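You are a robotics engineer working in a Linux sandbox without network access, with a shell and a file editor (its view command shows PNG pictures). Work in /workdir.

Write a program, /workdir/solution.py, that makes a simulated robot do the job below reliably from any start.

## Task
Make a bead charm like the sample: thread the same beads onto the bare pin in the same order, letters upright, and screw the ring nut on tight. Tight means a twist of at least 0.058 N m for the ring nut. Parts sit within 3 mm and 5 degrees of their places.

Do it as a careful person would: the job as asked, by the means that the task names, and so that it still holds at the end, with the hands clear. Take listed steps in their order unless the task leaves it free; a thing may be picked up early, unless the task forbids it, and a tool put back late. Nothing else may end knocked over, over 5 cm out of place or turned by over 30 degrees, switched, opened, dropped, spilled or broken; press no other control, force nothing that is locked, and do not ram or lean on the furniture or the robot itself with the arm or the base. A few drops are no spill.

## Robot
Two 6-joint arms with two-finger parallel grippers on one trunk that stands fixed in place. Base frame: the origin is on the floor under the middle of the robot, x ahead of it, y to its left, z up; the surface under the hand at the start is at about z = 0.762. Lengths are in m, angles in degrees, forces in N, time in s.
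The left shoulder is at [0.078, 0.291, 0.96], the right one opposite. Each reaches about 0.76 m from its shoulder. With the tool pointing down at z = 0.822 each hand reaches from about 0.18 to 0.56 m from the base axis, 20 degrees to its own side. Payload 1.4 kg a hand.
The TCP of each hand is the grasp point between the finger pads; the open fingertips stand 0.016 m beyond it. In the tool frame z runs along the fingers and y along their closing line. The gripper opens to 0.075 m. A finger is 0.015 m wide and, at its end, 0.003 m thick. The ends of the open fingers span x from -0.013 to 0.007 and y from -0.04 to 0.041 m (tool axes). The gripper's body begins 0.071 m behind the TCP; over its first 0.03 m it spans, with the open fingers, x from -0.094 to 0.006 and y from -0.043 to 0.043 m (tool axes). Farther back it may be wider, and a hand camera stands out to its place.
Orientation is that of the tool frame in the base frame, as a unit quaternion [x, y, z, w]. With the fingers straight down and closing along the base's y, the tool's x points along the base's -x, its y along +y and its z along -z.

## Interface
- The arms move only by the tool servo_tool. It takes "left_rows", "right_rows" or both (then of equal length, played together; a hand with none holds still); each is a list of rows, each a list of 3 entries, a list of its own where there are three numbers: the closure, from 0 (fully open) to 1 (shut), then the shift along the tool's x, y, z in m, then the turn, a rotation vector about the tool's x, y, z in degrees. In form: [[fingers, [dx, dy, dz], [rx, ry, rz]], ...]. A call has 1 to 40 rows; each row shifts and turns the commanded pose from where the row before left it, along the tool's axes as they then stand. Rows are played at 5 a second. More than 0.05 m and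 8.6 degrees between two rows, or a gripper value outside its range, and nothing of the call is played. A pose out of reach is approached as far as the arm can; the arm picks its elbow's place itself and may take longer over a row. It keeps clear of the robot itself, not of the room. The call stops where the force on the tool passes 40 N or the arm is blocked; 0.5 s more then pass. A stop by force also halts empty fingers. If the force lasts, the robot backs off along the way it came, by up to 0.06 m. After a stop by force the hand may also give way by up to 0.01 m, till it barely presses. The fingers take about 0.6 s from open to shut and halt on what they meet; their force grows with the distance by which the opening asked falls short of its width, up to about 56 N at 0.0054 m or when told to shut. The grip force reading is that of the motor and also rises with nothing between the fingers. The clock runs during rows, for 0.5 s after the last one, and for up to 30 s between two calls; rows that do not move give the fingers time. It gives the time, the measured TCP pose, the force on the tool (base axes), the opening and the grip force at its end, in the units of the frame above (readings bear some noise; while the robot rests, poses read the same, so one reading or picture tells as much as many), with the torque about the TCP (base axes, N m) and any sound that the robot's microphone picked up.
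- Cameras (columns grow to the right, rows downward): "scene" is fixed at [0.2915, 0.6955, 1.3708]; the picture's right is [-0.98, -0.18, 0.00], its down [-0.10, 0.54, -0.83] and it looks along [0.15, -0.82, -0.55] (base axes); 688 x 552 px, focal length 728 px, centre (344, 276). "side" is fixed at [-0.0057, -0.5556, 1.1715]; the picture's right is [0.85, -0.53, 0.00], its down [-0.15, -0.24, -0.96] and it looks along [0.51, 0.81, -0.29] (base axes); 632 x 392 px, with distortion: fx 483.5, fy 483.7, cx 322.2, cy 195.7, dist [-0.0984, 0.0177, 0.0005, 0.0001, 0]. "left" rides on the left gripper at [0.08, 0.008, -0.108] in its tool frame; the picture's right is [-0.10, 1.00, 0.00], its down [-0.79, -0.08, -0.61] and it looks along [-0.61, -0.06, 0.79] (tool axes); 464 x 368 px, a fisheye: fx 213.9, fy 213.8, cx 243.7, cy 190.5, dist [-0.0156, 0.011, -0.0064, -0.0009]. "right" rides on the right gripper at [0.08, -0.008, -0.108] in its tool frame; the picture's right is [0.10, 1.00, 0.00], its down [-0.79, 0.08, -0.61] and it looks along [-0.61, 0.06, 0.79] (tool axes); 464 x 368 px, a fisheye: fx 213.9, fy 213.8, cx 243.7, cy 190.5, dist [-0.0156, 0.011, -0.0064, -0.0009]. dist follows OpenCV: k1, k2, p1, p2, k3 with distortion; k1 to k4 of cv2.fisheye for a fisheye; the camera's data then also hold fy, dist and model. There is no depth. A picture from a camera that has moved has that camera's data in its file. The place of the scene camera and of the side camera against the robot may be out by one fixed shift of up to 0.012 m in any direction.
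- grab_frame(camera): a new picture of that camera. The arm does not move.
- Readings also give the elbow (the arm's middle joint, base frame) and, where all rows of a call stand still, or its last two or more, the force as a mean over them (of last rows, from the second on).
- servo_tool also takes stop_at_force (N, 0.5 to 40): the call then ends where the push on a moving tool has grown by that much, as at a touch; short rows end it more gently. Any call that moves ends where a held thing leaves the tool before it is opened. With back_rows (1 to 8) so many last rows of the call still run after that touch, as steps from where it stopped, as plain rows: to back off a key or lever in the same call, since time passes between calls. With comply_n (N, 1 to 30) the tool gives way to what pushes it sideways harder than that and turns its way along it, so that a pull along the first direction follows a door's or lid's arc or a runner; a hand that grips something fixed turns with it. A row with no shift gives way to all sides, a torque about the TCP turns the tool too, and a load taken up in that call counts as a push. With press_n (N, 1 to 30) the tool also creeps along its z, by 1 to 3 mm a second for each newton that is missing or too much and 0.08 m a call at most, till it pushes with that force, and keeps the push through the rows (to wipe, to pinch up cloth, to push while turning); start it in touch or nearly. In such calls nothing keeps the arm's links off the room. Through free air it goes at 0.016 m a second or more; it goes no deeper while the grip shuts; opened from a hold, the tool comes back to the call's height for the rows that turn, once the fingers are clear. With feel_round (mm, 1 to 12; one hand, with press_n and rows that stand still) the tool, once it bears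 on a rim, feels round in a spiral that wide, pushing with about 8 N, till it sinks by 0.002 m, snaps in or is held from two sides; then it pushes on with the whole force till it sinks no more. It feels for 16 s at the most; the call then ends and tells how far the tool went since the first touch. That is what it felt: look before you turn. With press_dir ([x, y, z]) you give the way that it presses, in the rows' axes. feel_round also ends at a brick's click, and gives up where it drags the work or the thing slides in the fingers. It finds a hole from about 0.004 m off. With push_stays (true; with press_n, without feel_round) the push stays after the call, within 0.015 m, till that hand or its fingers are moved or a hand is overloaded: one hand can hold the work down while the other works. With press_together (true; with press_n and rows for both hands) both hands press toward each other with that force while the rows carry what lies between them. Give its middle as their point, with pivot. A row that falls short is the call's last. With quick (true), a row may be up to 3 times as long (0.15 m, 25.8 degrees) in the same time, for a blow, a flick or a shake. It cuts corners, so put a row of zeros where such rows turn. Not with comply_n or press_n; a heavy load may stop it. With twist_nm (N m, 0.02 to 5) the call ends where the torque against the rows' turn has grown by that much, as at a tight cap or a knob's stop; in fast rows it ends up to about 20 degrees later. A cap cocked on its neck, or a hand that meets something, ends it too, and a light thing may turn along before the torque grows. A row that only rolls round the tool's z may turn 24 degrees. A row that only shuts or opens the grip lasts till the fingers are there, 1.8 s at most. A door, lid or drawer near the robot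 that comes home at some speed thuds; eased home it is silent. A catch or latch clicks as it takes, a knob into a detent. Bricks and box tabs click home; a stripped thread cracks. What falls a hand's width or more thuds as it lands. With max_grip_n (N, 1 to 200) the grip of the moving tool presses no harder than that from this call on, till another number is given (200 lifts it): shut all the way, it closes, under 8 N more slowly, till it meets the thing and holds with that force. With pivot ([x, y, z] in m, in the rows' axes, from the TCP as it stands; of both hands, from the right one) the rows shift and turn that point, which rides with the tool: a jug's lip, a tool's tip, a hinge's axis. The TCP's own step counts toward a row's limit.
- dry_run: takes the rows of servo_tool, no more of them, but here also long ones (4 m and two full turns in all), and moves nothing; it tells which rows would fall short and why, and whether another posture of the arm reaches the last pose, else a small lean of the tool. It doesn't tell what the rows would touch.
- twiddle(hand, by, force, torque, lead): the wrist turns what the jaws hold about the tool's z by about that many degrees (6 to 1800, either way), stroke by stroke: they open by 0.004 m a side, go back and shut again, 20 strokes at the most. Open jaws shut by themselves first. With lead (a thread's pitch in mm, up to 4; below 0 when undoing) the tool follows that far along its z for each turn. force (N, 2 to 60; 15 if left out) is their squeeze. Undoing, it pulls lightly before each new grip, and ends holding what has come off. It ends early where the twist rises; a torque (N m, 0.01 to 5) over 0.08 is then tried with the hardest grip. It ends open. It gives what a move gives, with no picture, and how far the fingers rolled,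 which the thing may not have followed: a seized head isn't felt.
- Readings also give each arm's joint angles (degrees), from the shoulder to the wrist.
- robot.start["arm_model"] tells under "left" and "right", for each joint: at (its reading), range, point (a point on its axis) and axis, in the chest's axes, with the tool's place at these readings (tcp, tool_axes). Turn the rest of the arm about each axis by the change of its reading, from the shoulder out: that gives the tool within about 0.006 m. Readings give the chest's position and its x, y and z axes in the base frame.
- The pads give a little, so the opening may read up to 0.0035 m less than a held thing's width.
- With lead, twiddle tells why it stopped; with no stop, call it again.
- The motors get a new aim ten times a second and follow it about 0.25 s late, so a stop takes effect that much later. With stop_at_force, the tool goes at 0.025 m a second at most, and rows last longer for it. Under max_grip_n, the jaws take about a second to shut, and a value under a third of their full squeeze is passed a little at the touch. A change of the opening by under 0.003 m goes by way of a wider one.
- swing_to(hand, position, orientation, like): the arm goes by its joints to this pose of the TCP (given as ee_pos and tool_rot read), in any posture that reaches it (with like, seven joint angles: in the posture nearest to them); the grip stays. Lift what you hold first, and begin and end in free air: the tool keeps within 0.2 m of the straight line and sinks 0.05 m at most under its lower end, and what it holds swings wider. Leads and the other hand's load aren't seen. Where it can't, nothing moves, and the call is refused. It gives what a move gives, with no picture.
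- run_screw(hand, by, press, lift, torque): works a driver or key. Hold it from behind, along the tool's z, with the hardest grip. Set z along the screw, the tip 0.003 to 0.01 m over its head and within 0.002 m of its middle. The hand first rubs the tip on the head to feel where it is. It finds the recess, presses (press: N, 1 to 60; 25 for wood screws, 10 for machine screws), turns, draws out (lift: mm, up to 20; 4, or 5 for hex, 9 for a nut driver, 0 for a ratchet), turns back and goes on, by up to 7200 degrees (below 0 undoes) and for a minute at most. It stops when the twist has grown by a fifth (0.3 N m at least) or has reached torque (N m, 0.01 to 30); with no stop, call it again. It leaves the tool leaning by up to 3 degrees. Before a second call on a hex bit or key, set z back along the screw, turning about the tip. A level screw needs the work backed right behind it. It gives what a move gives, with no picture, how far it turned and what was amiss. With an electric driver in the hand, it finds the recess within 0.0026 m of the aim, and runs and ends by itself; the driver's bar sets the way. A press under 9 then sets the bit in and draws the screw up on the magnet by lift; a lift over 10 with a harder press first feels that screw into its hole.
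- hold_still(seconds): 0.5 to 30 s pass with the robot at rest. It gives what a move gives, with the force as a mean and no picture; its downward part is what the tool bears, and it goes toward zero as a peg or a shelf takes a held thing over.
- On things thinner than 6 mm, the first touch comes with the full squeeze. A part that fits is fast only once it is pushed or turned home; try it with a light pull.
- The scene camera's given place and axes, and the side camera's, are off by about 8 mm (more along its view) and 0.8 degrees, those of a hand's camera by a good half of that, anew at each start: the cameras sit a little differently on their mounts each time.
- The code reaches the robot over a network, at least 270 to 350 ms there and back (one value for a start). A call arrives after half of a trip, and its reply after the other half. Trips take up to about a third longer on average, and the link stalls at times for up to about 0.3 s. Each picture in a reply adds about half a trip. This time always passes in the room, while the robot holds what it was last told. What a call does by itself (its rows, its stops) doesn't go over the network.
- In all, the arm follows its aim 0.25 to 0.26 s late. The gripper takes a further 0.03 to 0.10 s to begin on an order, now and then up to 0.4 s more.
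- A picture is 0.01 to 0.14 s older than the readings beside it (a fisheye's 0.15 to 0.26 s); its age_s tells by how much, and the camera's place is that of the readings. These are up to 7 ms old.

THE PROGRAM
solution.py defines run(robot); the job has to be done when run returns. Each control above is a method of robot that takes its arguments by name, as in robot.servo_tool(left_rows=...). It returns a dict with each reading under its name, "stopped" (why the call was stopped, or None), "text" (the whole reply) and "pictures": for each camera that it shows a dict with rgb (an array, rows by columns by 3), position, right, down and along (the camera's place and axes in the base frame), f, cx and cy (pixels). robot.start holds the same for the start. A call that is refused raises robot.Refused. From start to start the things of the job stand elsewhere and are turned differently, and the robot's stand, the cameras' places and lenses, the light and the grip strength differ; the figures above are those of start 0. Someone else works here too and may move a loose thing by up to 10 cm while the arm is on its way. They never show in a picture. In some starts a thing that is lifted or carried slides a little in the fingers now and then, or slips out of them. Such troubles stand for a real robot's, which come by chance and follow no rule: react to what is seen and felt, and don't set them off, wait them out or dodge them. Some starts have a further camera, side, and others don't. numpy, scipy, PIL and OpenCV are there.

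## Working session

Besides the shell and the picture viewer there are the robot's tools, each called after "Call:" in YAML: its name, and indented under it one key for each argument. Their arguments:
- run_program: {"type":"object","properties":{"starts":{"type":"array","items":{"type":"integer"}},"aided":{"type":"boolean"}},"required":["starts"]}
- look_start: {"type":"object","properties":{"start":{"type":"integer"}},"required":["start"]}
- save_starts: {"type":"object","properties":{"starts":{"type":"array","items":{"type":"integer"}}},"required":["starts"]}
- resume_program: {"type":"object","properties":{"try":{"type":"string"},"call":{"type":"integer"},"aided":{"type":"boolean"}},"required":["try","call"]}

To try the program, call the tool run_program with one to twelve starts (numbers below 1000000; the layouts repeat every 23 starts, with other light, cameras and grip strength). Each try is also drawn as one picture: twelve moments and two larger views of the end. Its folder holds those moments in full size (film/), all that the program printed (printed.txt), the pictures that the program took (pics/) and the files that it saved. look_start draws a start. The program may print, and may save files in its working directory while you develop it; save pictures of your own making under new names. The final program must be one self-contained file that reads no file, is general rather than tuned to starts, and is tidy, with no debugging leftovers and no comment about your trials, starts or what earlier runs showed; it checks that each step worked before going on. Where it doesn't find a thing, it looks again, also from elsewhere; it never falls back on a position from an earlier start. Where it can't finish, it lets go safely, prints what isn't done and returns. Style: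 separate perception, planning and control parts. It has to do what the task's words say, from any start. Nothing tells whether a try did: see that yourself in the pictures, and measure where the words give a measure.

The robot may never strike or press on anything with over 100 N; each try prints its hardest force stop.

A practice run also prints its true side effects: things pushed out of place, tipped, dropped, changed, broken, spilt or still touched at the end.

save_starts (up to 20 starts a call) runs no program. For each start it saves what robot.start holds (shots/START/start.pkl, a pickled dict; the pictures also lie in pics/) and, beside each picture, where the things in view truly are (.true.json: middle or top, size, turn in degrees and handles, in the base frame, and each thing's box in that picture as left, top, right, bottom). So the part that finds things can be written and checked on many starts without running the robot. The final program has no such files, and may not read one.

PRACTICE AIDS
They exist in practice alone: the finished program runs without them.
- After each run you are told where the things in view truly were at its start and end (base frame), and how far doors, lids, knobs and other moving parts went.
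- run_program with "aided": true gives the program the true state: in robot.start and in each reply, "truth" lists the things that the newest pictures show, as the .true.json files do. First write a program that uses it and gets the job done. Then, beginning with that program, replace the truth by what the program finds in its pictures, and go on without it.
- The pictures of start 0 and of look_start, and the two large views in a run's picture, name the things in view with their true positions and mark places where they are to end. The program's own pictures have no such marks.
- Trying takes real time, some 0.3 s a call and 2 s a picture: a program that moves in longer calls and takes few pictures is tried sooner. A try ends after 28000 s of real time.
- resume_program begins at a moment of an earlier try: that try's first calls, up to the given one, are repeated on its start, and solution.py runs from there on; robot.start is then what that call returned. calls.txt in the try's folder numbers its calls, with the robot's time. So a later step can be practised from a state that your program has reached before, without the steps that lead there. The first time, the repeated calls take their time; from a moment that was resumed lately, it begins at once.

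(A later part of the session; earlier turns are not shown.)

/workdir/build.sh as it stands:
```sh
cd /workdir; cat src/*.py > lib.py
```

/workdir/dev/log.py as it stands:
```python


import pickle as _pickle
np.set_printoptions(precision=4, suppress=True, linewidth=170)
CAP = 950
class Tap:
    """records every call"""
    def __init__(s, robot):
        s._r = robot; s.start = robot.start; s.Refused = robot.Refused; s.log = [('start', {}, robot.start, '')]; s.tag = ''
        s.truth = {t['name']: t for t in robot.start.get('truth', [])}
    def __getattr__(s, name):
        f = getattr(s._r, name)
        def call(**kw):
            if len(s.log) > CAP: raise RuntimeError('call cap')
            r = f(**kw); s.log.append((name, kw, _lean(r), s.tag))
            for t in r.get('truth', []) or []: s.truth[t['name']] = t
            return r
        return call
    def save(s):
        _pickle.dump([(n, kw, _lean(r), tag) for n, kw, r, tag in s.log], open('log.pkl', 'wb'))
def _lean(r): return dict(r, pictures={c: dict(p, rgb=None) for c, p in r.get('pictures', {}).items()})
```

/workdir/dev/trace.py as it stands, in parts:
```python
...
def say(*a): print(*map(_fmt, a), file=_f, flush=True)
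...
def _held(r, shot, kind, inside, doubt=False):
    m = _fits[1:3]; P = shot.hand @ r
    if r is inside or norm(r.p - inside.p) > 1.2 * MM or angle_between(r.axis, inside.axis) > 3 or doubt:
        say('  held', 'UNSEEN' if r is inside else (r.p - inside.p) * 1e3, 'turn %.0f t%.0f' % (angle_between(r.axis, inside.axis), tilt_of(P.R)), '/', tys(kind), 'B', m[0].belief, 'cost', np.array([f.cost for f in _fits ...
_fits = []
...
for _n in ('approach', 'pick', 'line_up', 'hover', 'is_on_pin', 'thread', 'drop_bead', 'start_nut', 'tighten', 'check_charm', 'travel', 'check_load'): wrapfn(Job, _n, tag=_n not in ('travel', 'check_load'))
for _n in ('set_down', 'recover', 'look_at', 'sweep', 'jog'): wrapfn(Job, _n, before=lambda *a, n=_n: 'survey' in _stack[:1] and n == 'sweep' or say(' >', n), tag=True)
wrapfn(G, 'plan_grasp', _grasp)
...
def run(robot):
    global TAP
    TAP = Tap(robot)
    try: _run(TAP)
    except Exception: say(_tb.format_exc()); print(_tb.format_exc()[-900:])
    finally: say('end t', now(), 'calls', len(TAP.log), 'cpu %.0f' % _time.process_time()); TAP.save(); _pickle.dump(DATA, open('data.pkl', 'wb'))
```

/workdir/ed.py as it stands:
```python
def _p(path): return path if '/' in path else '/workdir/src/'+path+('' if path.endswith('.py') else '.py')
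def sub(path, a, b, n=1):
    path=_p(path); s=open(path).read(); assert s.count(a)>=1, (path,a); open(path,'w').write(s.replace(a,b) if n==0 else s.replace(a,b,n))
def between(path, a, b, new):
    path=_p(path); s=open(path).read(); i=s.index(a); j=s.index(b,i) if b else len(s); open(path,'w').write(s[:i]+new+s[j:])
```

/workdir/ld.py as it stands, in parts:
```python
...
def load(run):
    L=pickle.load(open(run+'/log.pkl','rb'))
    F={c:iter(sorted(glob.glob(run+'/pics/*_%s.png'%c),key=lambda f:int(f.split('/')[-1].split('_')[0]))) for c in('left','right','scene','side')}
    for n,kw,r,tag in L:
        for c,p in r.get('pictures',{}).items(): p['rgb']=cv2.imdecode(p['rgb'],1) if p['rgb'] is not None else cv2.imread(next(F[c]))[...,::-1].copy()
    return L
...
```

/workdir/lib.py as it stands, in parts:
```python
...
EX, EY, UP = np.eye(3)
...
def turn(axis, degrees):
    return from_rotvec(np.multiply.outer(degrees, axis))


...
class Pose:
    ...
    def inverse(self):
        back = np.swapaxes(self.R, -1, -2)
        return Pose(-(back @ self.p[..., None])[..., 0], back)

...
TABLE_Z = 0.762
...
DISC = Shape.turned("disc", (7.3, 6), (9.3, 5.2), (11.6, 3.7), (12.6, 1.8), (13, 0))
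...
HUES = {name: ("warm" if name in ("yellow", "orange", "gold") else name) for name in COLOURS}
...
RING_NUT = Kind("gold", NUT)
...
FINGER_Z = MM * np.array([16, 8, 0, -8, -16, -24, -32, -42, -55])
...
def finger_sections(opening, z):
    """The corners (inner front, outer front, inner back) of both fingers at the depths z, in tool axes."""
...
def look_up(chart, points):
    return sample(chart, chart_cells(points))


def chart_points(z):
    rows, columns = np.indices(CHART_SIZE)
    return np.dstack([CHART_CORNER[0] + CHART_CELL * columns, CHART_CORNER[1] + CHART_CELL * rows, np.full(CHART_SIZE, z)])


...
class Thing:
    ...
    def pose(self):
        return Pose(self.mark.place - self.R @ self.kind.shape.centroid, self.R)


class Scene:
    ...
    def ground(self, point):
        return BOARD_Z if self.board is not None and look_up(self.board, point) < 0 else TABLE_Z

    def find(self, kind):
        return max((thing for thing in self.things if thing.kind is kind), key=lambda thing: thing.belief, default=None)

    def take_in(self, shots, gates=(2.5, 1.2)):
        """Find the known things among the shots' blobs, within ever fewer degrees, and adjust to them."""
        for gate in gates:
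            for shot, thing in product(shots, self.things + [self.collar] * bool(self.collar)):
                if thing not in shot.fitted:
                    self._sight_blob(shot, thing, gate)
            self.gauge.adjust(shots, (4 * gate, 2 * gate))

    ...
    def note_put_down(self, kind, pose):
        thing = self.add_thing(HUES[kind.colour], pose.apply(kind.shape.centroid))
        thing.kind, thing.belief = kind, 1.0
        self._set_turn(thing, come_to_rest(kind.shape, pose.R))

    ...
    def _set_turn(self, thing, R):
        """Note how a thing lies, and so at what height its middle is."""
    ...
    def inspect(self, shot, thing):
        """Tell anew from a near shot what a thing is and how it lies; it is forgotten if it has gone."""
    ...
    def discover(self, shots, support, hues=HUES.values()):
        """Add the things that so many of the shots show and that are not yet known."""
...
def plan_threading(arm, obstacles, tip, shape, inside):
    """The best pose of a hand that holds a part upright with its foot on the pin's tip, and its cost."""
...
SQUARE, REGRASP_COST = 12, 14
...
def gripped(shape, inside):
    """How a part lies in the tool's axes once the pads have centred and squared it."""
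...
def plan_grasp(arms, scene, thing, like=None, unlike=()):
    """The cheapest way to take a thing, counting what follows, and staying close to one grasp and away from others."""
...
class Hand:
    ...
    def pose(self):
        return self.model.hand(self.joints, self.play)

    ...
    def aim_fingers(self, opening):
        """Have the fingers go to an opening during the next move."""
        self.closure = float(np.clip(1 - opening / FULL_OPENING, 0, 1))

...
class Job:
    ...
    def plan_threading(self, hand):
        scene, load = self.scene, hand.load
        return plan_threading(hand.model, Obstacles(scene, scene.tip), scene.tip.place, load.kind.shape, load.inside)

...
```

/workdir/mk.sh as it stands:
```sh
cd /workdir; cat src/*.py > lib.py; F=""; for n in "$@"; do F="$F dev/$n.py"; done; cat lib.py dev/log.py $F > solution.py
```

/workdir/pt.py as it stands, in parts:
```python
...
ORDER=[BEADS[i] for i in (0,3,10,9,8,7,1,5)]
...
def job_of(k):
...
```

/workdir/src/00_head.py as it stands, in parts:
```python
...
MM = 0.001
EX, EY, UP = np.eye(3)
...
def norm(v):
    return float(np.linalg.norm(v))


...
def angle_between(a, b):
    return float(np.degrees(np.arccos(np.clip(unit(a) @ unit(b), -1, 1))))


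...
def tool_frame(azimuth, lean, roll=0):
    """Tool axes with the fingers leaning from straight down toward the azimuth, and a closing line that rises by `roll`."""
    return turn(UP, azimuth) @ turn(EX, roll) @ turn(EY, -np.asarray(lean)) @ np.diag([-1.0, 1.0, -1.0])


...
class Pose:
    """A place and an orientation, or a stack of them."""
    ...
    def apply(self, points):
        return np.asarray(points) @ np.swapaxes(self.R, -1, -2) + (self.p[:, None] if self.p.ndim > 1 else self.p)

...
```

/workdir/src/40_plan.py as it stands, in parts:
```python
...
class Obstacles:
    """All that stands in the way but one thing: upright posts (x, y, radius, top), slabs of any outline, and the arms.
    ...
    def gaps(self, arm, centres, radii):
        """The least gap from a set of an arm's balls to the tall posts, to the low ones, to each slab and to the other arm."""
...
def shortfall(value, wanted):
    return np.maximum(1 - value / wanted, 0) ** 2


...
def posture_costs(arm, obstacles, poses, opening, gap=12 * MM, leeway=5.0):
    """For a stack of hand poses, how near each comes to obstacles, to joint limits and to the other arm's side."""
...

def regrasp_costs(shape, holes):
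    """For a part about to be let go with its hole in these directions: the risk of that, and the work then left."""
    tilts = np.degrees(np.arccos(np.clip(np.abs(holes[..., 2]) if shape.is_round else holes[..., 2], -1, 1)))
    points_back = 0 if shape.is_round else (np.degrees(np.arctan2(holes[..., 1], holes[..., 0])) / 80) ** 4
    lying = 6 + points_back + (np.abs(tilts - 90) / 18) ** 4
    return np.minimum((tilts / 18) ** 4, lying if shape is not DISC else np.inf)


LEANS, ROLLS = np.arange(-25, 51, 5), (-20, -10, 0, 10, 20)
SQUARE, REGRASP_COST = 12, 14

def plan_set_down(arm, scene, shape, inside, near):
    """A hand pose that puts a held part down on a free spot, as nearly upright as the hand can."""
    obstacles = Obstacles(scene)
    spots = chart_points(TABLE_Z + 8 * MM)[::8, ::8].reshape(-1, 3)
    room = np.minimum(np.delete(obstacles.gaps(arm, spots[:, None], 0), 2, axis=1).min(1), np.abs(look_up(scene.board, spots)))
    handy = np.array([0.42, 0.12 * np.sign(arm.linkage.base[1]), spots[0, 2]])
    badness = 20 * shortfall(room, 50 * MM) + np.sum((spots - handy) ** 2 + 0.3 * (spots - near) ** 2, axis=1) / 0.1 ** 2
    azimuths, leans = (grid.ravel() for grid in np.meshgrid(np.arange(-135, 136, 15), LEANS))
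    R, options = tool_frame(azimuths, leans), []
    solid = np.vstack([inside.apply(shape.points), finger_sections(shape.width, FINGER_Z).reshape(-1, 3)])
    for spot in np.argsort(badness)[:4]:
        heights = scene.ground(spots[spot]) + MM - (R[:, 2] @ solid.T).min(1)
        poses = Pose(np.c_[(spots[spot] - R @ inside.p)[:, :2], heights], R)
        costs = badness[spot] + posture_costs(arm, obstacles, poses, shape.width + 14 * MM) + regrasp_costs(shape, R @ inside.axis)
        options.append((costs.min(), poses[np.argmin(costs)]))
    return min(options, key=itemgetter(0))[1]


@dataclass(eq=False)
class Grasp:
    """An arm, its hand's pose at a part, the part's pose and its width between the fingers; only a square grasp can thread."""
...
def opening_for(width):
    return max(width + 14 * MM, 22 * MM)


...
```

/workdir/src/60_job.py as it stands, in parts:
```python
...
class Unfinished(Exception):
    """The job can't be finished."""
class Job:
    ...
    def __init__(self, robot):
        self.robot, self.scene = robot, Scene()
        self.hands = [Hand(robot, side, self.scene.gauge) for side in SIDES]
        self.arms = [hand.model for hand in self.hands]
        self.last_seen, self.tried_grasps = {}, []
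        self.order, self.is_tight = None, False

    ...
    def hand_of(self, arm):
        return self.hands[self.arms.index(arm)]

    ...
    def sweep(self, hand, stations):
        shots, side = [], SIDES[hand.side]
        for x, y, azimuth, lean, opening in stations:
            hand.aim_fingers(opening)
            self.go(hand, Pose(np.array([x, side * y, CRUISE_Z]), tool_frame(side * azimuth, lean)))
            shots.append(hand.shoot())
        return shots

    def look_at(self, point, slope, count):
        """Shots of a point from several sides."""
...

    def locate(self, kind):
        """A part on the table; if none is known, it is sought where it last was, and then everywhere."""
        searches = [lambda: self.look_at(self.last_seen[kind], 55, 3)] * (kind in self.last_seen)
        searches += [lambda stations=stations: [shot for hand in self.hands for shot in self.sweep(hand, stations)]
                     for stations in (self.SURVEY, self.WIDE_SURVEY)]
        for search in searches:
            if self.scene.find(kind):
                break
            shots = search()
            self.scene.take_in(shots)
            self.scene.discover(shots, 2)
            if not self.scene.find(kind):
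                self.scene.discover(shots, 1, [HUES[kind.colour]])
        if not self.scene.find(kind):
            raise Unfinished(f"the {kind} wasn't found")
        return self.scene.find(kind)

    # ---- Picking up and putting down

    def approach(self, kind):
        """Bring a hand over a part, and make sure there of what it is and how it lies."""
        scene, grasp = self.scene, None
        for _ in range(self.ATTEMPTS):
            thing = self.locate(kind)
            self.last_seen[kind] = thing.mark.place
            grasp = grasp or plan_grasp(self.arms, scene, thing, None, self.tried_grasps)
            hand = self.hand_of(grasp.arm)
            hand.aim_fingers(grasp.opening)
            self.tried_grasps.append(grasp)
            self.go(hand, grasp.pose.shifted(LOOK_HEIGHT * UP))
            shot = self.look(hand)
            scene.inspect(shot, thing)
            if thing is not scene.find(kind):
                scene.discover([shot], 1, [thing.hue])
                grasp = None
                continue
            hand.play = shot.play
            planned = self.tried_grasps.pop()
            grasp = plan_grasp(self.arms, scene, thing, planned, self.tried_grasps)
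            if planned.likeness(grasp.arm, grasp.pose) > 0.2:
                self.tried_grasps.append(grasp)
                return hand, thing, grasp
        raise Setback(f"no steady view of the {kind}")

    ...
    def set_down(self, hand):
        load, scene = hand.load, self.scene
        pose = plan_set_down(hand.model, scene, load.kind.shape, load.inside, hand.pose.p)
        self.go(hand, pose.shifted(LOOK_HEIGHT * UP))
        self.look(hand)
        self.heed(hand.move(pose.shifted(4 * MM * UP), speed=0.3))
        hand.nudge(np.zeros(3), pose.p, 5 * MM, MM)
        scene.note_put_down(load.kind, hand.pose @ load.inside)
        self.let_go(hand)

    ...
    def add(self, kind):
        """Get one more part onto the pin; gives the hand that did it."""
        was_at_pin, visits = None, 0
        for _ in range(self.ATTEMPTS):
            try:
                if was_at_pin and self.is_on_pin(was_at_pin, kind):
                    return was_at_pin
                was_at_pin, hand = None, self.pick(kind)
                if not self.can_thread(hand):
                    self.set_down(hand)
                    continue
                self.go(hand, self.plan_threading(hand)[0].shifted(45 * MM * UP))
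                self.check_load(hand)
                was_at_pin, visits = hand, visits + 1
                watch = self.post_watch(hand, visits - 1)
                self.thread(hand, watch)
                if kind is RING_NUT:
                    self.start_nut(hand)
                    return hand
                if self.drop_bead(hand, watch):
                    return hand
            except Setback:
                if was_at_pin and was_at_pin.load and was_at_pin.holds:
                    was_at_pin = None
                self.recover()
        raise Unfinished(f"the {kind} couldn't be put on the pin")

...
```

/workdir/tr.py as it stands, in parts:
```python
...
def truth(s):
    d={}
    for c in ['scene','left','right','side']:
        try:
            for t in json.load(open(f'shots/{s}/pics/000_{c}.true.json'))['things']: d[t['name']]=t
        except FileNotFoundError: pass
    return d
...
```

```bash
cd /workdir && cat > /tmp/p1.py <<'EOF'
from ed import *
between('40_plan.py', 'def regrasp_costs(shape, holes):', 'LEANS, ROLLS = ', '''HEADINGS = np.arange(-180, 181, 15)


def regrasp_costs(shape, holes, reach_costs=(HEADINGS / 80) ** 4):
    """For a part about to be let go with its hole in these directions: the risk of that, and the work then left.

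    A part that is left lying has to be taken again from behind, which costs so much for each heading of its hole.
    """
    tilts = np.degrees(np.arccos(np.clip(np.abs(holes[..., 2]) if shape.is_round else holes[..., 2], -1, 1)))
    headings = np.degrees(np.arctan2(holes[..., 1], holes[..., 0]))
    reach = np.min([np.interp(headings + flip, HEADINGS, reach_costs, period=360) for flip in (0, 180 * shape.is_round)], axis=0)
    lying = 6 + reach + (np.abs(tilts - 90) / 18) ** 4
    return np.minimum((tilts / 18) ** 4, lying if shape is not DISC else np.inf)


''')
between('40_plan.py', 'def plan_set_down(arm, scene, shape, inside, near):', '@dataclass(eq=False)\nclass Grasp', '''def free_spots(arm, scene, obstacles, near, used):
    """Spots with room for a part, best first and some way apart, and how bad each is."""
    spots = chart_points(TABLE_Z + 8 * MM)[::8, ::8].reshape(-1, 3)
    room = np.minimum(np.delete(obstacles.gaps(arm, spots[:, None], 0), 2, axis=1).min(1), np.abs(look_up(scene.board, spots)))
    handy = np.array([0.40, 0.14 * np.sign(arm.linkage.base[1]), spots[0, 2]])
    badness = 20 * shortfall(room, 50 * MM) + np.sum((spots - handy) ** 2 + 0.3 * (spots - near) ** 2, axis=1) / 0.15 ** 2
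    badness += sum(5 * (np.linalg.norm(spots - spot, axis=1) < 45 * MM) for spot in used)
    while True:
        best = np.argmin(badness)
        yield spots[best], badness[best]
        badness[np.linalg.norm(spots - spots[best], axis=1) < 45 * MM] = np.inf


def plan_set_down(arm, scene, shape, inside, near, used):
    """A hand pose that puts a held part down where and how it is best taken again, away from spots already used."""
    obstacles, opening, best = Obstacles(scene), opening_for(shape.width), (np.inf, None)
    azimuths, leans = (grid.ravel() for grid in np.meshgrid(np.arange(-135, 136, 15), LEANS))
    R = tool_frame(azimuths, leans)
    solid = np.vstack([inside.apply(shape.points), finger_sections(shape.width, FINGER_Z).reshape(-1, 3)])
    for spot, badness in islice(free_spots(arm, scene, obstacles, near, used), 16):
        if badness > best[0]:
            break
        from_behind = Pose(np.tile(spot + 12 * MM * UP, (len(HEADINGS), 1)), tool_frame(HEADINGS, -22))
        reach_costs = np.min([posture_costs(each, obstacles, from_behind, opening) for each in scene.gauge.arms], axis=0)
        heights = scene.ground(spot) + MM - (R[:, 2] @ solid.T).min(1)
        poses = Pose(np.c_[(spot - R @ inside.p)[:, :2], heights], R)
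        costs = badness + posture_costs(arm, obstacles, poses, opening)
        costs += regrasp_costs(shape, R @ inside.axis, ndimage.uniform_filter1d(np.minimum(reach_costs, 40), 3))
        best = min(best, (costs.min(), poses[np.argmin(costs)]), key=itemgetter(0))
    return best[1]


''')
sub('60_job.py', '''        self.last_seen, self.tried_grasps = {}, []
''', '''        self.last_seen, self.tried_grasps, self.used_spots = {}, [], []
''')
sub('60_job.py', '''        pose = plan_set_down(hand.model, scene, load.kind.shape, load.inside, hand.pose.p)
''', '''        pose = plan_set_down(hand.model, scene, load.kind.shape, load.inside, hand.pose.p, self.used_spots)
        self.used_spots.append(pose.apply(load.inside.p))
''')
sub('60_job.py', '''        was_at_pin, visits = None, 0
''', '''        was_at_pin, visits, self.used_spots = None, 0, []
''')
between('60_job.py', '    def locate(self, kind):', '    # ---- Picking up', '''    def seek(self, kind, shots):
        self.scene.take_in(shots)
        self.scene.discover(shots, 2)
        if not self.scene.find(kind):
            self.scene.discover(shots, 1, [HUES[kind.colour]])

    def locate(self, kind):
        """A part on the table; if none is known, it is sought where it last was, and then everywhere."""
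        known, last = self.scene.find(kind), self.last_seen.get(kind)
        if last is not None and not (known and (known.belief > 0.5 or norm(known.mark.place - last) < 30 * MM)):
            self.seek(kind, self.look_at(last, 55, 3))
        for stations in (self.SURVEY, self.WIDE_SURVEY):
            if not self.scene.find(kind):
                self.seek(kind, [shot for hand in self.hands for shot in self.sweep(hand, stations)])
        if not self.scene.find(kind):
            raise Unfinished(f"the {kind} wasn't found")
        return self.scene.find(kind)

''')
sub('60_job.py', '''            hand = self.hand_of(grasp.arm)
            hand.aim_fingers(grasp.opening)
            self.tried_grasps.append(grasp)
''', '''            if thing.belief < 0.6 and grasp.cost > 50 and not self.confirm(thing):
                grasp = None
                continue
            hand = self.hand_of(grasp.arm)
            hand.aim_fingers(grasp.opening)
            self.tried_grasps.append(grasp)
''')
sub('60_job.py', '''    def approach(self, kind):
''', '''    def confirm(self, thing):
        """Look from a safe distance whether a doubtful thing is what it seems."""
        kind = thing.kind
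        for shot in self.look_at(thing.mark.place, 55, 1):
            self.scene.inspect(shot, thing)
        return thing is self.scene.find(kind)

    def approach(self, kind):
''')
sub('dev/trace.py', '''    m = _fits[1:3]; P = shot.hand @ r''', '''    m = _fits[1]; P = shot.hand @ r''')
sub('dev/trace.py', ''''B', m[0].belief, 'cost', np.array([f.cost for f in _fits[1:]]).round(), 'ang %.0f' % angle_between(m[0].pose.axis, m[1].pose.axis), 'op',''', ''''B', m.gain, 'cost', np.array([f.cost for f in _fits[1:]]).round(), 'op',''')
sub('dev/trace.py', '''except Exception: say(_tb.format_exc()); print(_tb.format_exc()[-900:])''', '''except Exception as e: say('EXC', repr(e) if 'call cap' in repr(e) else _tb.format_exc()[-700:]); print('EXC', repr(e)[:100])''')
sub('dev/trace.py', '''('set_down', 'recover', 'look_at', 'sweep', 'jog')''', '''('set_down', 'recover', 'look_at', 'sweep', 'jog', 'confirm')''')
EOF
python3 /tmp/p1.py && sh build.sh && cat pt.py && sed -n 1,60p src/00_head.py
```

```text
"""planning test on the true layouts"""
import pickle,sys,time
from lib import *
np.set_printoptions(precision=1,suppress=True,linewidth=170)
TR=pickle.load(open('truth.pkl','rb'))
st=pickle.load(open('shots/0/start.pkl','rb'))
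class Rb: start=st
ORDER=[BEADS[i] for i in (0,3,10,9,8,7,1,5)]
def box(t): return filled(chart_cells(cv2.boxPoints((t['centre'][:2],t['size'][:2],t['yaw']))))
def job_of(k):
    T,C=TR[k]; j=Job(Rb); sc=j.scene; pin=np.array(T['charm pin']['centre'])
    sc.tip=sc.gauge.add_landmark(np.r_[pin[:2],PIN_TIP_Z],np.ones(3))
    sc.sample=np.r_[T['sample charm']['centre'][:2] if 'sample charm' in T else pin[:2]+(0.16,-0.12),SAMPLE_FOOT_Z]
    sc.board=distance_to(box(T.get('bead board',dict(centre=pin+(-.025,.175,0),size=[.17,.225],yaw=-90))))
    P=chart_points(0); cl=(P[...,0]<.2)|(P[...,0]>.8)
    for c in C: cl|=box(c)
    sc.clutter=distance_to(cl)
    for kind in BEADS+[RING_NUT]:
        t=T.get(str(kind))
        if t:
            R=turn(UP,t['yaw'])@turn(EX,90*(t['tilt']>60)); th=sc.add_thing(HUES[kind.colour],np.array(t['centre'])+R@kind.shape.centroid); th.kind=kind; th.R=R; th.belief=1; th.t=t
    return j
def lean_of(P): return np.degrees(np.arcsin(np.clip(P.axis@level(azimuth_of(P)),-1,1)))
if __name__=='__main__':
    tot=[];t0=time.time()
    for k in range(23):
        j=job_of(k); sc=j.scene; row=[]
        for kind in ORDER+[RING_NUT]:
            th=sc.find(kind)
            if th:
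                g=plan_grasp(j.arms,sc,th); tot.append(g.cost); d=th.pose.p-sc.tip.place
                ends,rest=Obstacles(sc,th).arm_gaps(g.arm,g.arm.joints(g.pose)[None],g.opening)
                if g.cost>12: row.append('%s@%.0f/%.0f:%s%.0f/%.0f/%.0f%s c%.0f g%.0f'%(kind.letter or kind.colour[0],norm(d[:2])*1e3,heading(d),'LR'[j.arms.index(g.arm)],azimuth_of(g.pose),lean_of(g.pose),np.degrees(np.arcsin(g.pose.R[2,1])),'' if g.is_square else '*',g.cost,1e3*min(ends[0,0],rest[0,0])))
                sc.things.remove(th)
            sc.stack.append(kind)
        print(k,' | '.join(row))
    print(len(tot),np.histogram(tot,[0,5,12,20,30,50,1e9])[0],(time.time()-t0)/len(tot))
"""Copy a sample bead charm: thread its beads onto the bare pin and screw the ring nut on.

The file has four parts: what is known beforehand, perception, planning and control; the job
at the end ties them together.  Lengths are in m and angles in degrees, in the base frame.
"""
from contextlib import suppress
from dataclasses import dataclass, field, replace
from functools import cached_property, partial
from itertools import islice, permutations, product
from operator import itemgetter

import cv2
import numpy as np
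from scipy import ndimage
from scipy.linalg import block_diag
from scipy.optimize import least_squares
from scipy.spatial.transform import Rotation

# ======================================================================================
# Geometry
# ======================================================================================

MM = 0.001
EX, EY, UP = np.eye(3)


def unit(v):
    return v / np.maximum(np.linalg.norm(v, axis=-1, keepdims=True), 1e-12)


def norm(v):
    return float(np.linalg.norm(v))


def from_rotvec(v):
    return Rotation.from_rotvec(np.reshape(v, (-1, 3)), degrees=True).as_matrix().reshape(np.shape(v) + (3,))


def to_rotvec(R):
    return Rotation.from_matrix(R).as_rotvec(degrees=True)


def turn(axis, degrees):
    return from_rotvec(np.multiply.outer(degrees, axis))


def angle_between(a, b):
    return float(np.degrees(np.arccos(np.clip(unit(a) @ unit(b), -1, 1))))


def shortest_turn(a, b):
    """The smallest rotation that takes direction a to direction b."""
    axis = np.cross(a, b)
    return turn(unit(axis if norm(axis) > 1e-9 else np.cross(a, [0.6, 0.8, 0.0])), angle_between(a, b))


def heading(v):
    return float(np.degrees(np.arctan2(v[1], v[0])))
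```

```bash
cd /workdir && cat > pt4.py <<'EOF'
from pt import *
rng=np.random.default_rng(int(sys.argv[1])); res=[]; t0=time.time(); n=0
for k in range(int(sys.argv[1]),23,2):
    row=[]
    for kind,tilt in ((ORDER[4],90),(ORDER[2],180),(ORDER[1],90),(RING_NUT,90)):
        j=job_of(k); sc=j.scene; th=sc.find(kind)
        if not th: continue
        sc.stack=ORDER[:(ORDER+[RING_NUT]).index(kind)]
        for q in sc.stack:
            if sc.find(q): sc.things.remove(sc.find(q))
        R=turn(UP,rng.uniform(0,360))@turn(EX,tilt); sc._set_turn(th,R); th.mark.place[2]=th.mark.expected[2]; used=[]; s=''
        for it in range(6):
            g=plan_grasp(j.arms,sc,th); inside=gripped(kind.shape,g.pose.inverse()@th.pose) 
            c=plan_threading(g.arm,Obstacles(sc,sc.tip),sc.tip.place,kind.shape,inside)[1]
            s+='%s%.0f '%('LR'[j.arms.index(g.arm)],g.cost)
            if g.is_square and c<REGRASP_COST+8: break
            sc.things.remove(th)
            P=plan_set_down(g.arm,sc,kind.shape,inside,g.pose.p,used); n+=1; used.append(P.apply(inside.p))
            sc.note_put_down(kind,P@inside); th=sc.things[-1]; th.mark.place[2]=th.mark.expected[2]
            s+='(%.2f,%.2f t%.0f) '%(*used[-1][:2],angle_between(P.R@inside.axis,UP))
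        res.append(it); row.append(s)
    print(k,' | '.join(row))
print(np.bincount(res),(time.time()-t0)/n)
EOF
(python3 pt4.py 0 > /tmp/a0.txt 2>&1 &) ; python3 pt4.py 1 > /tmp/a1.txt 2>&1; sleep 15; cut -c1-330 /tmp/a0.txt /tmp/a1.txt
```

```text
1 R8  | R23 (0.42,-0.12 t110) R5  | L18 (0.26,0.16 t155) R0  | R29 (0.40,-0.10 t20) R0 
3 L27 (0.26,0.04 t90) R6  | R23 (0.32,-0.22 t110) R5  | L6  | L26 (0.26,0.00 t85) L19 (0.26,0.12 t20) L15 (0.26,0.06 t5) R0 
5 L30 (0.26,0.12 t91) L4  | L26 (0.30,-0.02 t109) R5  | L7  | R20 (0.38,-0.12 t15) L0 
7 R6  | L23 (0.26,0.26 t110) L5  | L16 (0.46,0.26 t160) L0  | L19 (0.38,0.08 t20) L1 
9 L5  | L23 (0.34,0.18 t110) L5  | R9  | L27 (0.34,0.12 t95) R19 (0.38,-0.08 t20) L0 
11 L18 (0.32,0.12 t25) R0  | L23 (0.32,0.08 t110) L5  | L6  | R19 (0.40,-0.16 t20) R0 
13 R24 (0.42,-0.12 t20) R0  | L23 (0.26,0.04 t110) R6  | L78  | L30 (0.26,0.10 t95) R19 (0.36,-0.08 t20) R0 
15 L11  | R35 (0.34,-0.12 t107) R5  | L8  | R23 (0.36,-0.06 t20) L0 
17 R31 (0.36,-0.22 t90) R4  | R23 (0.32,-0.14 t110) R5  | R26 (0.46,-0.16 t0) L0  | R19 (0.42,-0.14 t20) R0 
19 L7  | R23 (0.40,-0.16 t110) R5  | L22  | R24 (0.44,-0.18 t20) R0 
21 R5  | L27 (0.28,0.18 t115) L4  | R5  | L27 (0.32,0.10 t90) R19 (0.38,-0.08 t20) R0 
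[14 26  3  1] 4.516079323632376
```

```bash
cd /workdir && sleep 20; cut -c1-330 /tmp/a0.txt; sed -n 1,143p src/10_known.py | grep -n "=" | head -70; python3 - <<'EOF'
import json,glob
d=json.load(open(glob.glob('/workdir/shots/0/pics/*scene*.true.json')[0]))
for t in (d if isinstance(d,list) else d.get('things',d)): print({k:v for k,v in t.items() if k!='box'})
EOF
```

```text
0 L17 (0.44,0.20 t20) L0  | R23 (0.40,-0.12 t110) R5  | L7  | R29 (0.38,-0.14 t90) R25 (0.44,-0.14 t15) R0 
2 R21 (0.44,-0.18 t21) R0  | R77 (0.34,-0.16 t119) R5  | R5  | R19 (0.38,-0.14 t20) R0 
4 L39 (0.28,0.08 t88) L5  | L24 (0.28,0.02 t110) R5  | L6  | R19 (0.40,-0.14 t20) L0 
6 L5  | R23 (0.38,-0.10 t110) R5  | L18 (0.36,0.06 t155) L0  | L28 (0.38,0.02 t90) L21 (0.38,0.08 t20) L0 
8 R16 (0.40,-0.14 t20) R0  | L25 (0.28,0.16 t115) L5  | L5  | R32 (0.42,-0.10 t90) R23 (0.38,-0.14 t15) L0 
10 R24 (0.40,-0.12 t85) R5  | L24 (0.32,0.28 t110) L5  | R5  | R19 (0.38,-0.18 t20) L0 
12 L28 (0.30,0.26 t90) L5  | L23 (0.30,0.26 t110) L5  | L10  | L27 (0.38,0.12 t90) R20 (0.36,-0.12 t20) L0 
14 L44 (0.32,0.10 t90) L5  | R23 (0.28,-0.02 t110) L5  | R5  | L22 (0.32,0.12 t20) R0 
16 R24 (0.42,-0.12 t90) R5  | R30 (0.36,-0.12 t109) R5  | L5  | L27 (0.32,0.02 t90) L19 (0.32,0.08 t20) R17 (0.38,-0.10 t0) L0 
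18 L8  | R29 (0.26,-0.02 t114) L5  | R18 (0.34,-0.16 t155) R0  | R28 (0.32,-0.12 t95) R21 (0.38,-0.14 t20) L0 
20 R5  | R23 (0.36,-0.12 t110) R5  | L8  | R27 (0.38,-0.18 t90) R20 (0.42,-0.14 t15) L0 
22 R24 (0.36,-0.08 t90) R5  | L28 (0.30,0.12 t113) L5  | L17 (0.30,0.14 t160) R0  | L19 (0.36,0.12 t20) L0 
[12 29  6  1] 4.12774608893828
1:# ======================================================================================
3:# ======================================================================================
5:TABLE_Z = 0.762
6:BOARD_Z = TABLE_Z + 6 * MM
7:COLLAR_Z = TABLE_Z + 25 * MM
8:PIN_FOOT_Z = TABLE_Z + 28 * MM
9:PIN_TIP_Z = TABLE_Z + 174 * MM
10:SAMPLE_FOOT_Z = TABLE_Z + 37 * MM
11:STACK_LENGTH = 137 * MM
12:CRUISE_Z = TABLE_Z + 270 * MM
13:PIN_RADIUS = 2.4 * MM
14:THREAD_RADIUS, THREAD_LENGTH, THREAD_PITCH = 2 * MM, 11 * MM, 0.8 * MM
15:NUT_SET_Z = PIN_TIP_Z + 13 * MM
16:RING_MIDDLE, RING_RADIUS, WIRE_RADIUS = 6.2 * MM * UP, 9.3 * MM, 2.1 * MM
19:def lathe(profile, count=20):
21:    radii, heights = np.transpose(profile)
25:def on_ends(radius, height, ends=(-1, 1)):
30:def on_cube(polygons, ends=()):
32:    turns = [turn(UP, azimuth) for azimuth in (0, 90, 180, 270)] + [turn(EY, -90 * end) for end in ends]
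33:    return tuple((R @ EX, MM * np.insert(np.array(polygons, float), 0, 9, axis=-1) @ R.T) for R in turns)
36:@dataclass(frozen=True, eq=False)
43:    wire: np.ndarray = None
44:    faces: tuple = ()
45:    centroid: np.ndarray = field(default_factory=lambda: np.zeros(3))
48:    def turned(cls, name, *profile, faces=()):
50:        points = lathe(np.vstack([profile, np.multiply(profile, (1, -1))]))
51:        return cls(name, 2 * profile[0][1] * MM, 2 * profile[-1][0] * MM, (points,), faces=faces)
61:        return np.linalg.norm(self.points, axis=1).max()
82:DISC = Shape.turned("disc", (7.3, 6), (9.3, 5.2), (11.6, 3.7), (12.6, 1.8), (13, 0))
83:ROUND = Shape.turned("round", (5.1, 9.5), (7.7, 7.6), (9.6, 5.2), (10.6, 2.7), (11, 0))
84:BARREL = Shape.turned("barrel", (7, 11), (8, 8.8), (8.9, 6), (9.35, 3), (9.5, 0), faces=on_ends(7, 22))
85:CUBE = Shape("letter", 18 * MM, 18 * MM,
87:                              for corner in product((-1, 1), repeat=3)]),),
88:             faces=on_cube([[(-8.3, -8.3), (8.3, -8.3), (8.3, 8.3), (-8.3, 8.3)]], ends=(-1, 1)))
89:NUT = Shape("nut", 35 * MM, 23 * MM, (lathe([(8, -17.5), (8, -7)]), lathe([(8, -7), (3.1, -2)])),
90:            RING_MIDDLE + RING_RADIUS * turn(EY, np.arange(0, 360, 9)) @ EX, centroid=-4.5 * MM * UP)
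93:COLOURS = {
99:WOOD, BOARD, PAPER = (0.0, 0.0, 0.0), (-0.27, 0.35, 0.0), (-0.14, 0.39, 0.48)
100:HUES = {name: ("warm" if name in ("yellow", "orange", "gold") else name) for name in COLOURS}
103:LETTERS = {
112:@dataclass(frozen=True, eq=False)
116:    letter: str = ""
124:        holes = on_ends(3, self.shape.height / MM, (-1,) if self.shape is NUT else (-1, 1))
127:        lines = np.reshape(LETTERS[self.letter], (-1, 2, 2))
128:        aside = 1.25 * unit(lines[:, 1] - lines[:, 0])[:, None, ::-1] * (1, -1)
129:        return holes + on_cube(np.concatenate([lines + aside, lines[:, ::-1] - aside], axis=1))
132:BEADS = [
137:RING_NUT = Kind("gold", NUT)
141:    return [kind for kind in [*BEADS, RING_NUT] if HUES[kind.colour] == hue]
{'name': 'black disc bead', 'centre': [0.441, -0.086, 0.768], 'size': [0.026, 0.025, 0.012], 'yaw': 158.0, 'tilt': 0, 'foot_top_z': [0.762, 0.774]}
{'name': 'teal barrel bead', 'centre': [0.426, 0.196, 0.779], 'size': [0.019, 0.018, 0.022], 'yaw': 16.0, 'tilt': 0, 'foot_top_z': [0.768, 0.79]}
{'name': 'green letter bead', 'centre': [0.432, -0.027, 0.771], 'size': [0.018, 0.018, 0.018], 'yaw': -45.0, 'tilt': 0, 'foot_top_z': [0.762, 0.78]}
{'name': 'yellow letter bead', 'centre': [0.352, 0.063, 0.771], 'size': [0.018, 0.018, 0.018], 'yaw': 57.0, 'tilt': 0, 'foot_top_z': [0.762, 0.78]}
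{'name': 'orange letter bead', 'centre': [0.64, 0.189, 0.771], 'size': [0.018, 0.018, 0.018], 'yaw': -10.0, 'tilt': 0, 'foot_top_z': [0.762, 0.78]}
{'name': 'pink letter bead', 'centre': [0.53, 0.083, 0.771], 'size': [0.018, 0.018, 0.018], 'yaw': -170.0, 'tilt': 0, 'foot_top_z': [0.762, 0.78]}
{'name': 'white disc bead', 'centre': [0.391, 0.107, 0.768], 'size': [0.026, 0.025, 0.012], 'yaw': 108.0, 'tilt': 0, 'foot_top_z': [0.762, 0.774]}
{'name': 'purple round bead', 'centre': [0.576, 0.02, 0.771], 'size': [0.022, 0.021, 0.019], 'yaw': 86.0, 'tilt': 0, 'foot_top_z': [0.762, 0.781]}
{'name': 'ring nut', 'centre': [0.51, 0.013, 0.779], 'size': [0.023, 0.016, 0.035], 'yaw': 27.0, 'tilt': 0, 'foot_top_z': [0.762, 0.797]}
{'name': 'yellow disc bead', 'centre': [0.328, 0.185, 0.774], 'size': [0.026, 0.025, 0.012], 'yaw': -91.0, 'tilt': 0, 'foot_top_z': [0.768, 0.78]}
{'name': 'red round bead', 'centre': [0.384, 0.24, 0.777], 'size': [0.022, 0.021, 0.019], 'yaw': -92.0, 'tilt': 0, 'foot_top_z': [0.768, 0.787]}
{'name': 'charm pin', 'centre': [0.46, 0.055, 0.855], 'size': [0.018, 0.021, 0.162], 'yaw': -90.0, 'tilt': 0, 'foot_top_z': [0.774, 0.936]}
{'name': 'bead board', 'centre': [0.411, 0.239, 0.765], 'size': [0.17, 0.225, 0.006], 'yaw': -91.0, 'tilt': 0, 'foot_top_z': [0.762, 0.768]}
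{'name': 'white letter bead', 'centre': [0.439, 0.294, 0.777], 'size': [0.018, 0.018, 0.018], 'yaw': -83.0, 'tilt': 0, 'foot_top_z': [0.768, 0.786]}
{'name': 'blue barrel bead', 'centre': [0.494, 0.238, 0.779], 'size': [0.019, 0.018, 0.022], 'yaw': -100.0, 'tilt': 0, 'foot_top_z': [0.768, 0.79]}
{'name': 'sample charm', 'centre': [0.593, -0.102, 0.866], 'size': [0.08, 0.06, 0.209], 'yaw': -101.0, 'tilt': 0, 'foot_top_z': [0.762, 0.971]}
```

```bash
cd /workdir && grep -n "STAND_FRONT\b" src/*.py | head -3; sh mk.sh trace; python3 -c "import solution"; python3 - <<'EOF'
import pickle,numpy as np
TR=pickle.load(open('/workdir/truth.pkl','rb'))
for k in range(23):
    T,C=TR[k]; xs=[t['centre'][0] for n,t in T.items() if 'bead' in n and 'board' not in n or 'nut' in n]
    print(k, min(xs), max(xs), np.round(T['charm pin']['centre'][:2],2), end=' | ')
EOF
```

```text
src/12_arm.py:6:STAND_FRONT, STAND_TOP = 0.175, 0.845
src/40_plan.py:57:        self.slabs = [(scene.board - MM, BOARD_Z + (-4 if is_on_board else 1) * MM), (on_table - 12 * MM, TABLE_Z + 55 * MM), (x - STAND_FRONT, STAND_TOP)]
0 0.328 0.64 [0.46 0.06] | 1 0.297 0.701 [0.46 0.06] | 2 0.291 0.652 [ 0.46 -0.1 ] | 3 0.3 0.604 [ 0.46 -0.1 ] | 4 0.244 0.603 [0.41 0.06] | 5 0.328 0.571 [0.46 0.  ] | 6 0.353 0.673 [0.46 0.06] | 7 0.306 0.582 [0.46 0.1 ] | 8 0.343 0.636 [0.51 0.  ] | 9 0.347 0.67 [0.51 0.06] | 10 0.294 0.61 [ 0.46 -0.04] | 11 0.343 0.618 [ 0.51 -0.04] | 12 0.313 0.682 [0.46 0.1 ] | 13 0.311 0.571 [ 0.46 -0.04] | 14 0.343 0.643 [ 0.51 -0.04] | 15 0.29 0.645 [0.46 0.1 ] | 16 0.242 0.584 [0.41 0.06] | 17 0.332 0.697 [ 0.46 -0.04] | 18 0.302 0.626 [ 0.46 -0.1 ] | 19 0.322 0.66 [ 0.46 -0.1 ] | 20 0.369 0.614 [ 0.46 -0.04] | 21 0.35 0.683 [0.51 0.  ] | 22 0.254 0.59 [0.41 0.06] | 
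```

View /workdir/start0/pics/000_scene.png

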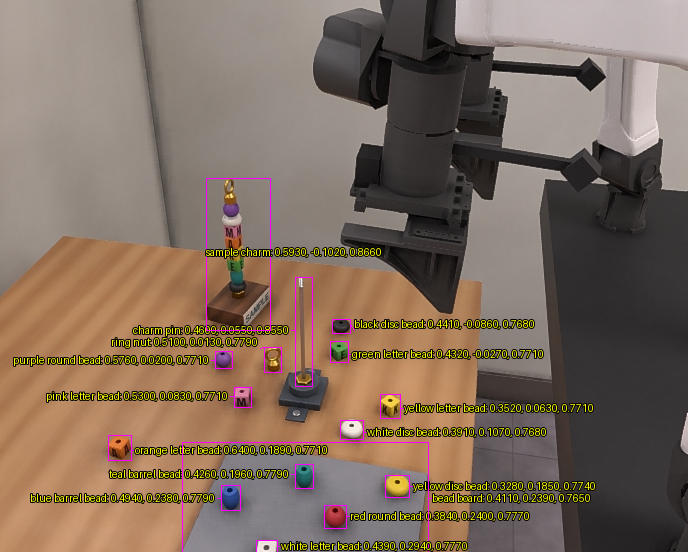

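```bash
cd /workdir && cat > /tmp/p2.py <<'EOF'
from ed import *
sub('40_plan.py', '''    room = np.minimum(np.delete(obstacles.gaps(arm, spots[:, None], 0), 2, axis=1).min(1), np.abs(look_up(scene.board, spots)))
''', '''    room = np.min([np.delete(obstacles.gaps(arm, spots[:, None], 0), 2, axis=1).min(1), np.abs(look_up(scene.board, spots)),
                   look_up(scene.clutter, spots) - 10 * MM], axis=0)
''')
sub('40_plan.py', "badness = 20 * shortfall(room, 50 * MM) +", "badness = 20 * shortfall(room, 50 * MM) + 100 * shortfall(room, 30 * MM) +")
sub('40_plan.py', " + np.sum((spots - handy) ** 2 + 0.3 * (spots - near) ** 2, axis=1) / 0.15 ** 2\n", "\n    badness += np.sum((spots - handy) ** 2 + 0.3 * (spots - near) ** 2, axis=1) / 0.15 ** 2\n")
sub('pt.py', "cl=(P[...,0]<.2)|", "cl=(P[...,0]<pin[0]-.21)|")
EOF
python3 /tmp/p2.py && sh build.sh && sh mk.sh trace && (timeout 100 python3 -u pt4.py 0 > /tmp/a0.txt 2>&1 &) ; timeout 100 python3 -u pt4.py 1 > /tmp/a1.txt 2>&1; cut -c1-250 /tmp/a0.txt /tmp/a1.txt
```

```text
0 L17 (0.44,0.20 t20) L0  | R23 (0.40,-0.12 t110) R5  | L7  | R29 (0.38,-0.14 t90) R25 (0.44,-0.14 t15) R0 
2 R21 (0.44,-0.18 t21) R0  | R77 (0.34,-0.16 t119) R5  | R5  | R19 (0.38,-0.14 t20) R0 
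4 L39 (0.28,0.08 t88) L5  | L24 (0.28,0.02 t110) R5  | L6  | R19 (0.40,-0.14 t20) L0 
6 L5  | R23 (0.38,-0.10 t110) R5  | L18 (0.36,0.06 t155) L0  | L28 (0.38,0.02 t90) L21 (0.38,0.08 t20) L0 
8 R16 (0.40,-0.14 t20) R0  | L25 (0.28,0.16 t115) L5  | L5  | R32 (0.42,-0.10 t90) R23 (0.38,-0.14 t15) L0 
10 R24 (0.40,-0.12 t85) R5  | L24 (0.32,0.28 t110) L5  | R5  | R19 (0.38,-0.18 t20) L0 
12 L28 (0.30,0.26 t90) L5  | L23 (0.30,0.26 t110) L5  | L10  | L27 (0.38,0.12 t90) R20 (0.36,-0.12 t20) L0 
14 L44 (0.32,0.10 t90) L5  | R23 (0.28,-0.02 t110) L5  | R5  | L22 (0.32,0.12 t20) R0 
16 R24 (0.42,-0.12 t90) R5  | R30 (0.36,-0.12 t109) R5  | L5  | L27 (0.32,0.02 t90) L19 (0.32,0.08 t20) R17 (0.38,-0.10 t0) L0 
18 L8  | R29 (0.26,-0.02 t114) L5  | R18 (0.34,-0.16 t155) R0  | R28 (0.32,-0.12 t95) R21 (0.38,-0.14 t20) L0 
20 R5  | R23 (0.36,-0.12 t110) R5  | L8  | R27 (0.38,-0.18 t90) R20 (0.42,-0.14 t15) L0 
22 R24 (0.36,-0.08 t90) R5  | L28 (0.30,0.12 t113) L5  | L17 (0.30,0.14 t160) R0  | L19 (0.36,0.12 t20) L0 
[12 29  6  1] 4.12774608893828
1 R8  | R23 (0.42,-0.12 t110) R5  | L18 (0.26,0.16 t155) R0  | R29 (0.40,-0.10 t20) R0 
3 L27 (0.26,0.04 t90) R6  | R23 (0.32,-0.22 t110) R5  | L6  | L26 (0.26,0.00 t85) L19 (0.26,0.12 t20) L15 (0.26,0.06 t5) R0 
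5 L30 (0.26,0.12 t91) L4  | L26 (0.30,-0.02 t109) R5  | L7  | R20 (0.38,-0.12 t15) L0 
7 R6  | L23 (0.26,0.26 t110) L5  | L16 (0.46,0.26 t160) L0  | L19 (0.38,0.08 t20) L1 
9 L5  | L23 (0.34,0.18 t110) L5  | R9  | L27 (0.34,0.12 t95) R19 (0.38,-0.08 t20) L0 
11 L18 (0.32,0.12 t25) R0  | L23 (0.32,0.08 t110) L5  | L6  | R19 (0.40,-0.16 t20) R0 
13 R24 (0.42,-0.12 t20) R0  | L23 (0.26,0.04 t110) R6  | L78  | L30 (0.26,0.10 t95) R19 (0.36,-0.08 t20) R0 
15 L11  | R35 (0.34,-0.12 t107) R5  | L8  | R23 (0.36,-0.06 t20) L0 
17 R31 (0.36,-0.22 t90) R4  | R23 (0.32,-0.14 t110) R5  | R26 (0.46,-0.16 t0) L0  | R19 (0.42,-0.14 t20) R0 Traceback (most recent call last):
  File "/tmp/p2.py", line 8, in <module>
    sub('pt.py', "cl=(P[...,0]<.2)|", "cl=(P[...,0]<pin[0]-.21)|")
    ~~~^^^^^^^^^^^^^^^^^^^^^^^^^^^^^^^^^^^^^^^^^^^^^^^^^^^^^^^^^^^
  File "/workdir/ed.py", line 3, in sub
    path=_p(path); s=open(path).read(); assert s.count(a)>=1, (path,a); open(path,'w').write(s.replace(a,b) if n==0 else s.replace(a,b,n))
                     ~~~~^^^^^^
FileNotFoundError: [Errno 2] No such file or directory: '/workdir/src/pt.py'
```

```bash
cd /workdir && sed -i 's/cl=(P\[...,0\]<.2)|/cl=(P[...,0]<pin[0]-.21)|/' pt.py && sh build.sh && sh mk.sh trace; (timeout 70 python3 -u pt4.py 0 > /tmp/a0.txt 2>&1 &) ; timeout 70 python3 -u pt4.py 1 > /tmp/a1.txt 2>&1; cut -c1-220 /tmp/a0.txt /tmp/a1.txt | head -9
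```

```text
0 L17 (0.44,0.20 t20) L0  | R23 (0.40,-0.12 t110) R5  | L7  | R29 (0.38,-0.14 t90) R25 (0.44,-0.14 t15) R0 
2 R21 (0.44,-0.18 t21) R0  | R77 (0.34,-0.16 t119) R5  | R5  | R19 (0.38,-0.14 t20) R0 
4 L39 (0.28,0.08 t88) L5  | L24 (0.28,0.02 t110) R5  | L6  | R19 (0.40,-0.14 t20) L0 
6 L5  | R23 (0.38,-0.10 t110) R5  | L18 (0.36,0.06 t155) L0  | L28 (0.38,0.02 t90) L21 (0.38,0.08 t20) L0 
8 R16 (0.40,-0.14 t20) R0  | L25 (0.40,0.04 t115) L5  | L5  | R32 (0.42,-0.10 t90) R23 (0.38,-0.14 t15) L0 
1 R8  | R23 (0.42,-0.12 t110) R5  | L18 (0.54,0.08 t155) L0  | R29 (0.40,-0.10 t20) R0 
3 L27 (0.32,-0.06 t90) R5  | R23 (0.32,-0.22 t110) R5  | L6  | L26 (0.32,-0.06 t90) L19 (0.46,0.04 t20) L0 
5 L30 (0.32,0.04 t96) L5  | L26 (0.30,-0.02 t109) R5  | L7  | R20 (0.38,-0.12 t15) L0 
7 R6  | L23 (0.38,0.42 t110) L5  | L16 (0.46,0.26 t160) L0  | L19 (0.38,0.08 t20) L1 
```

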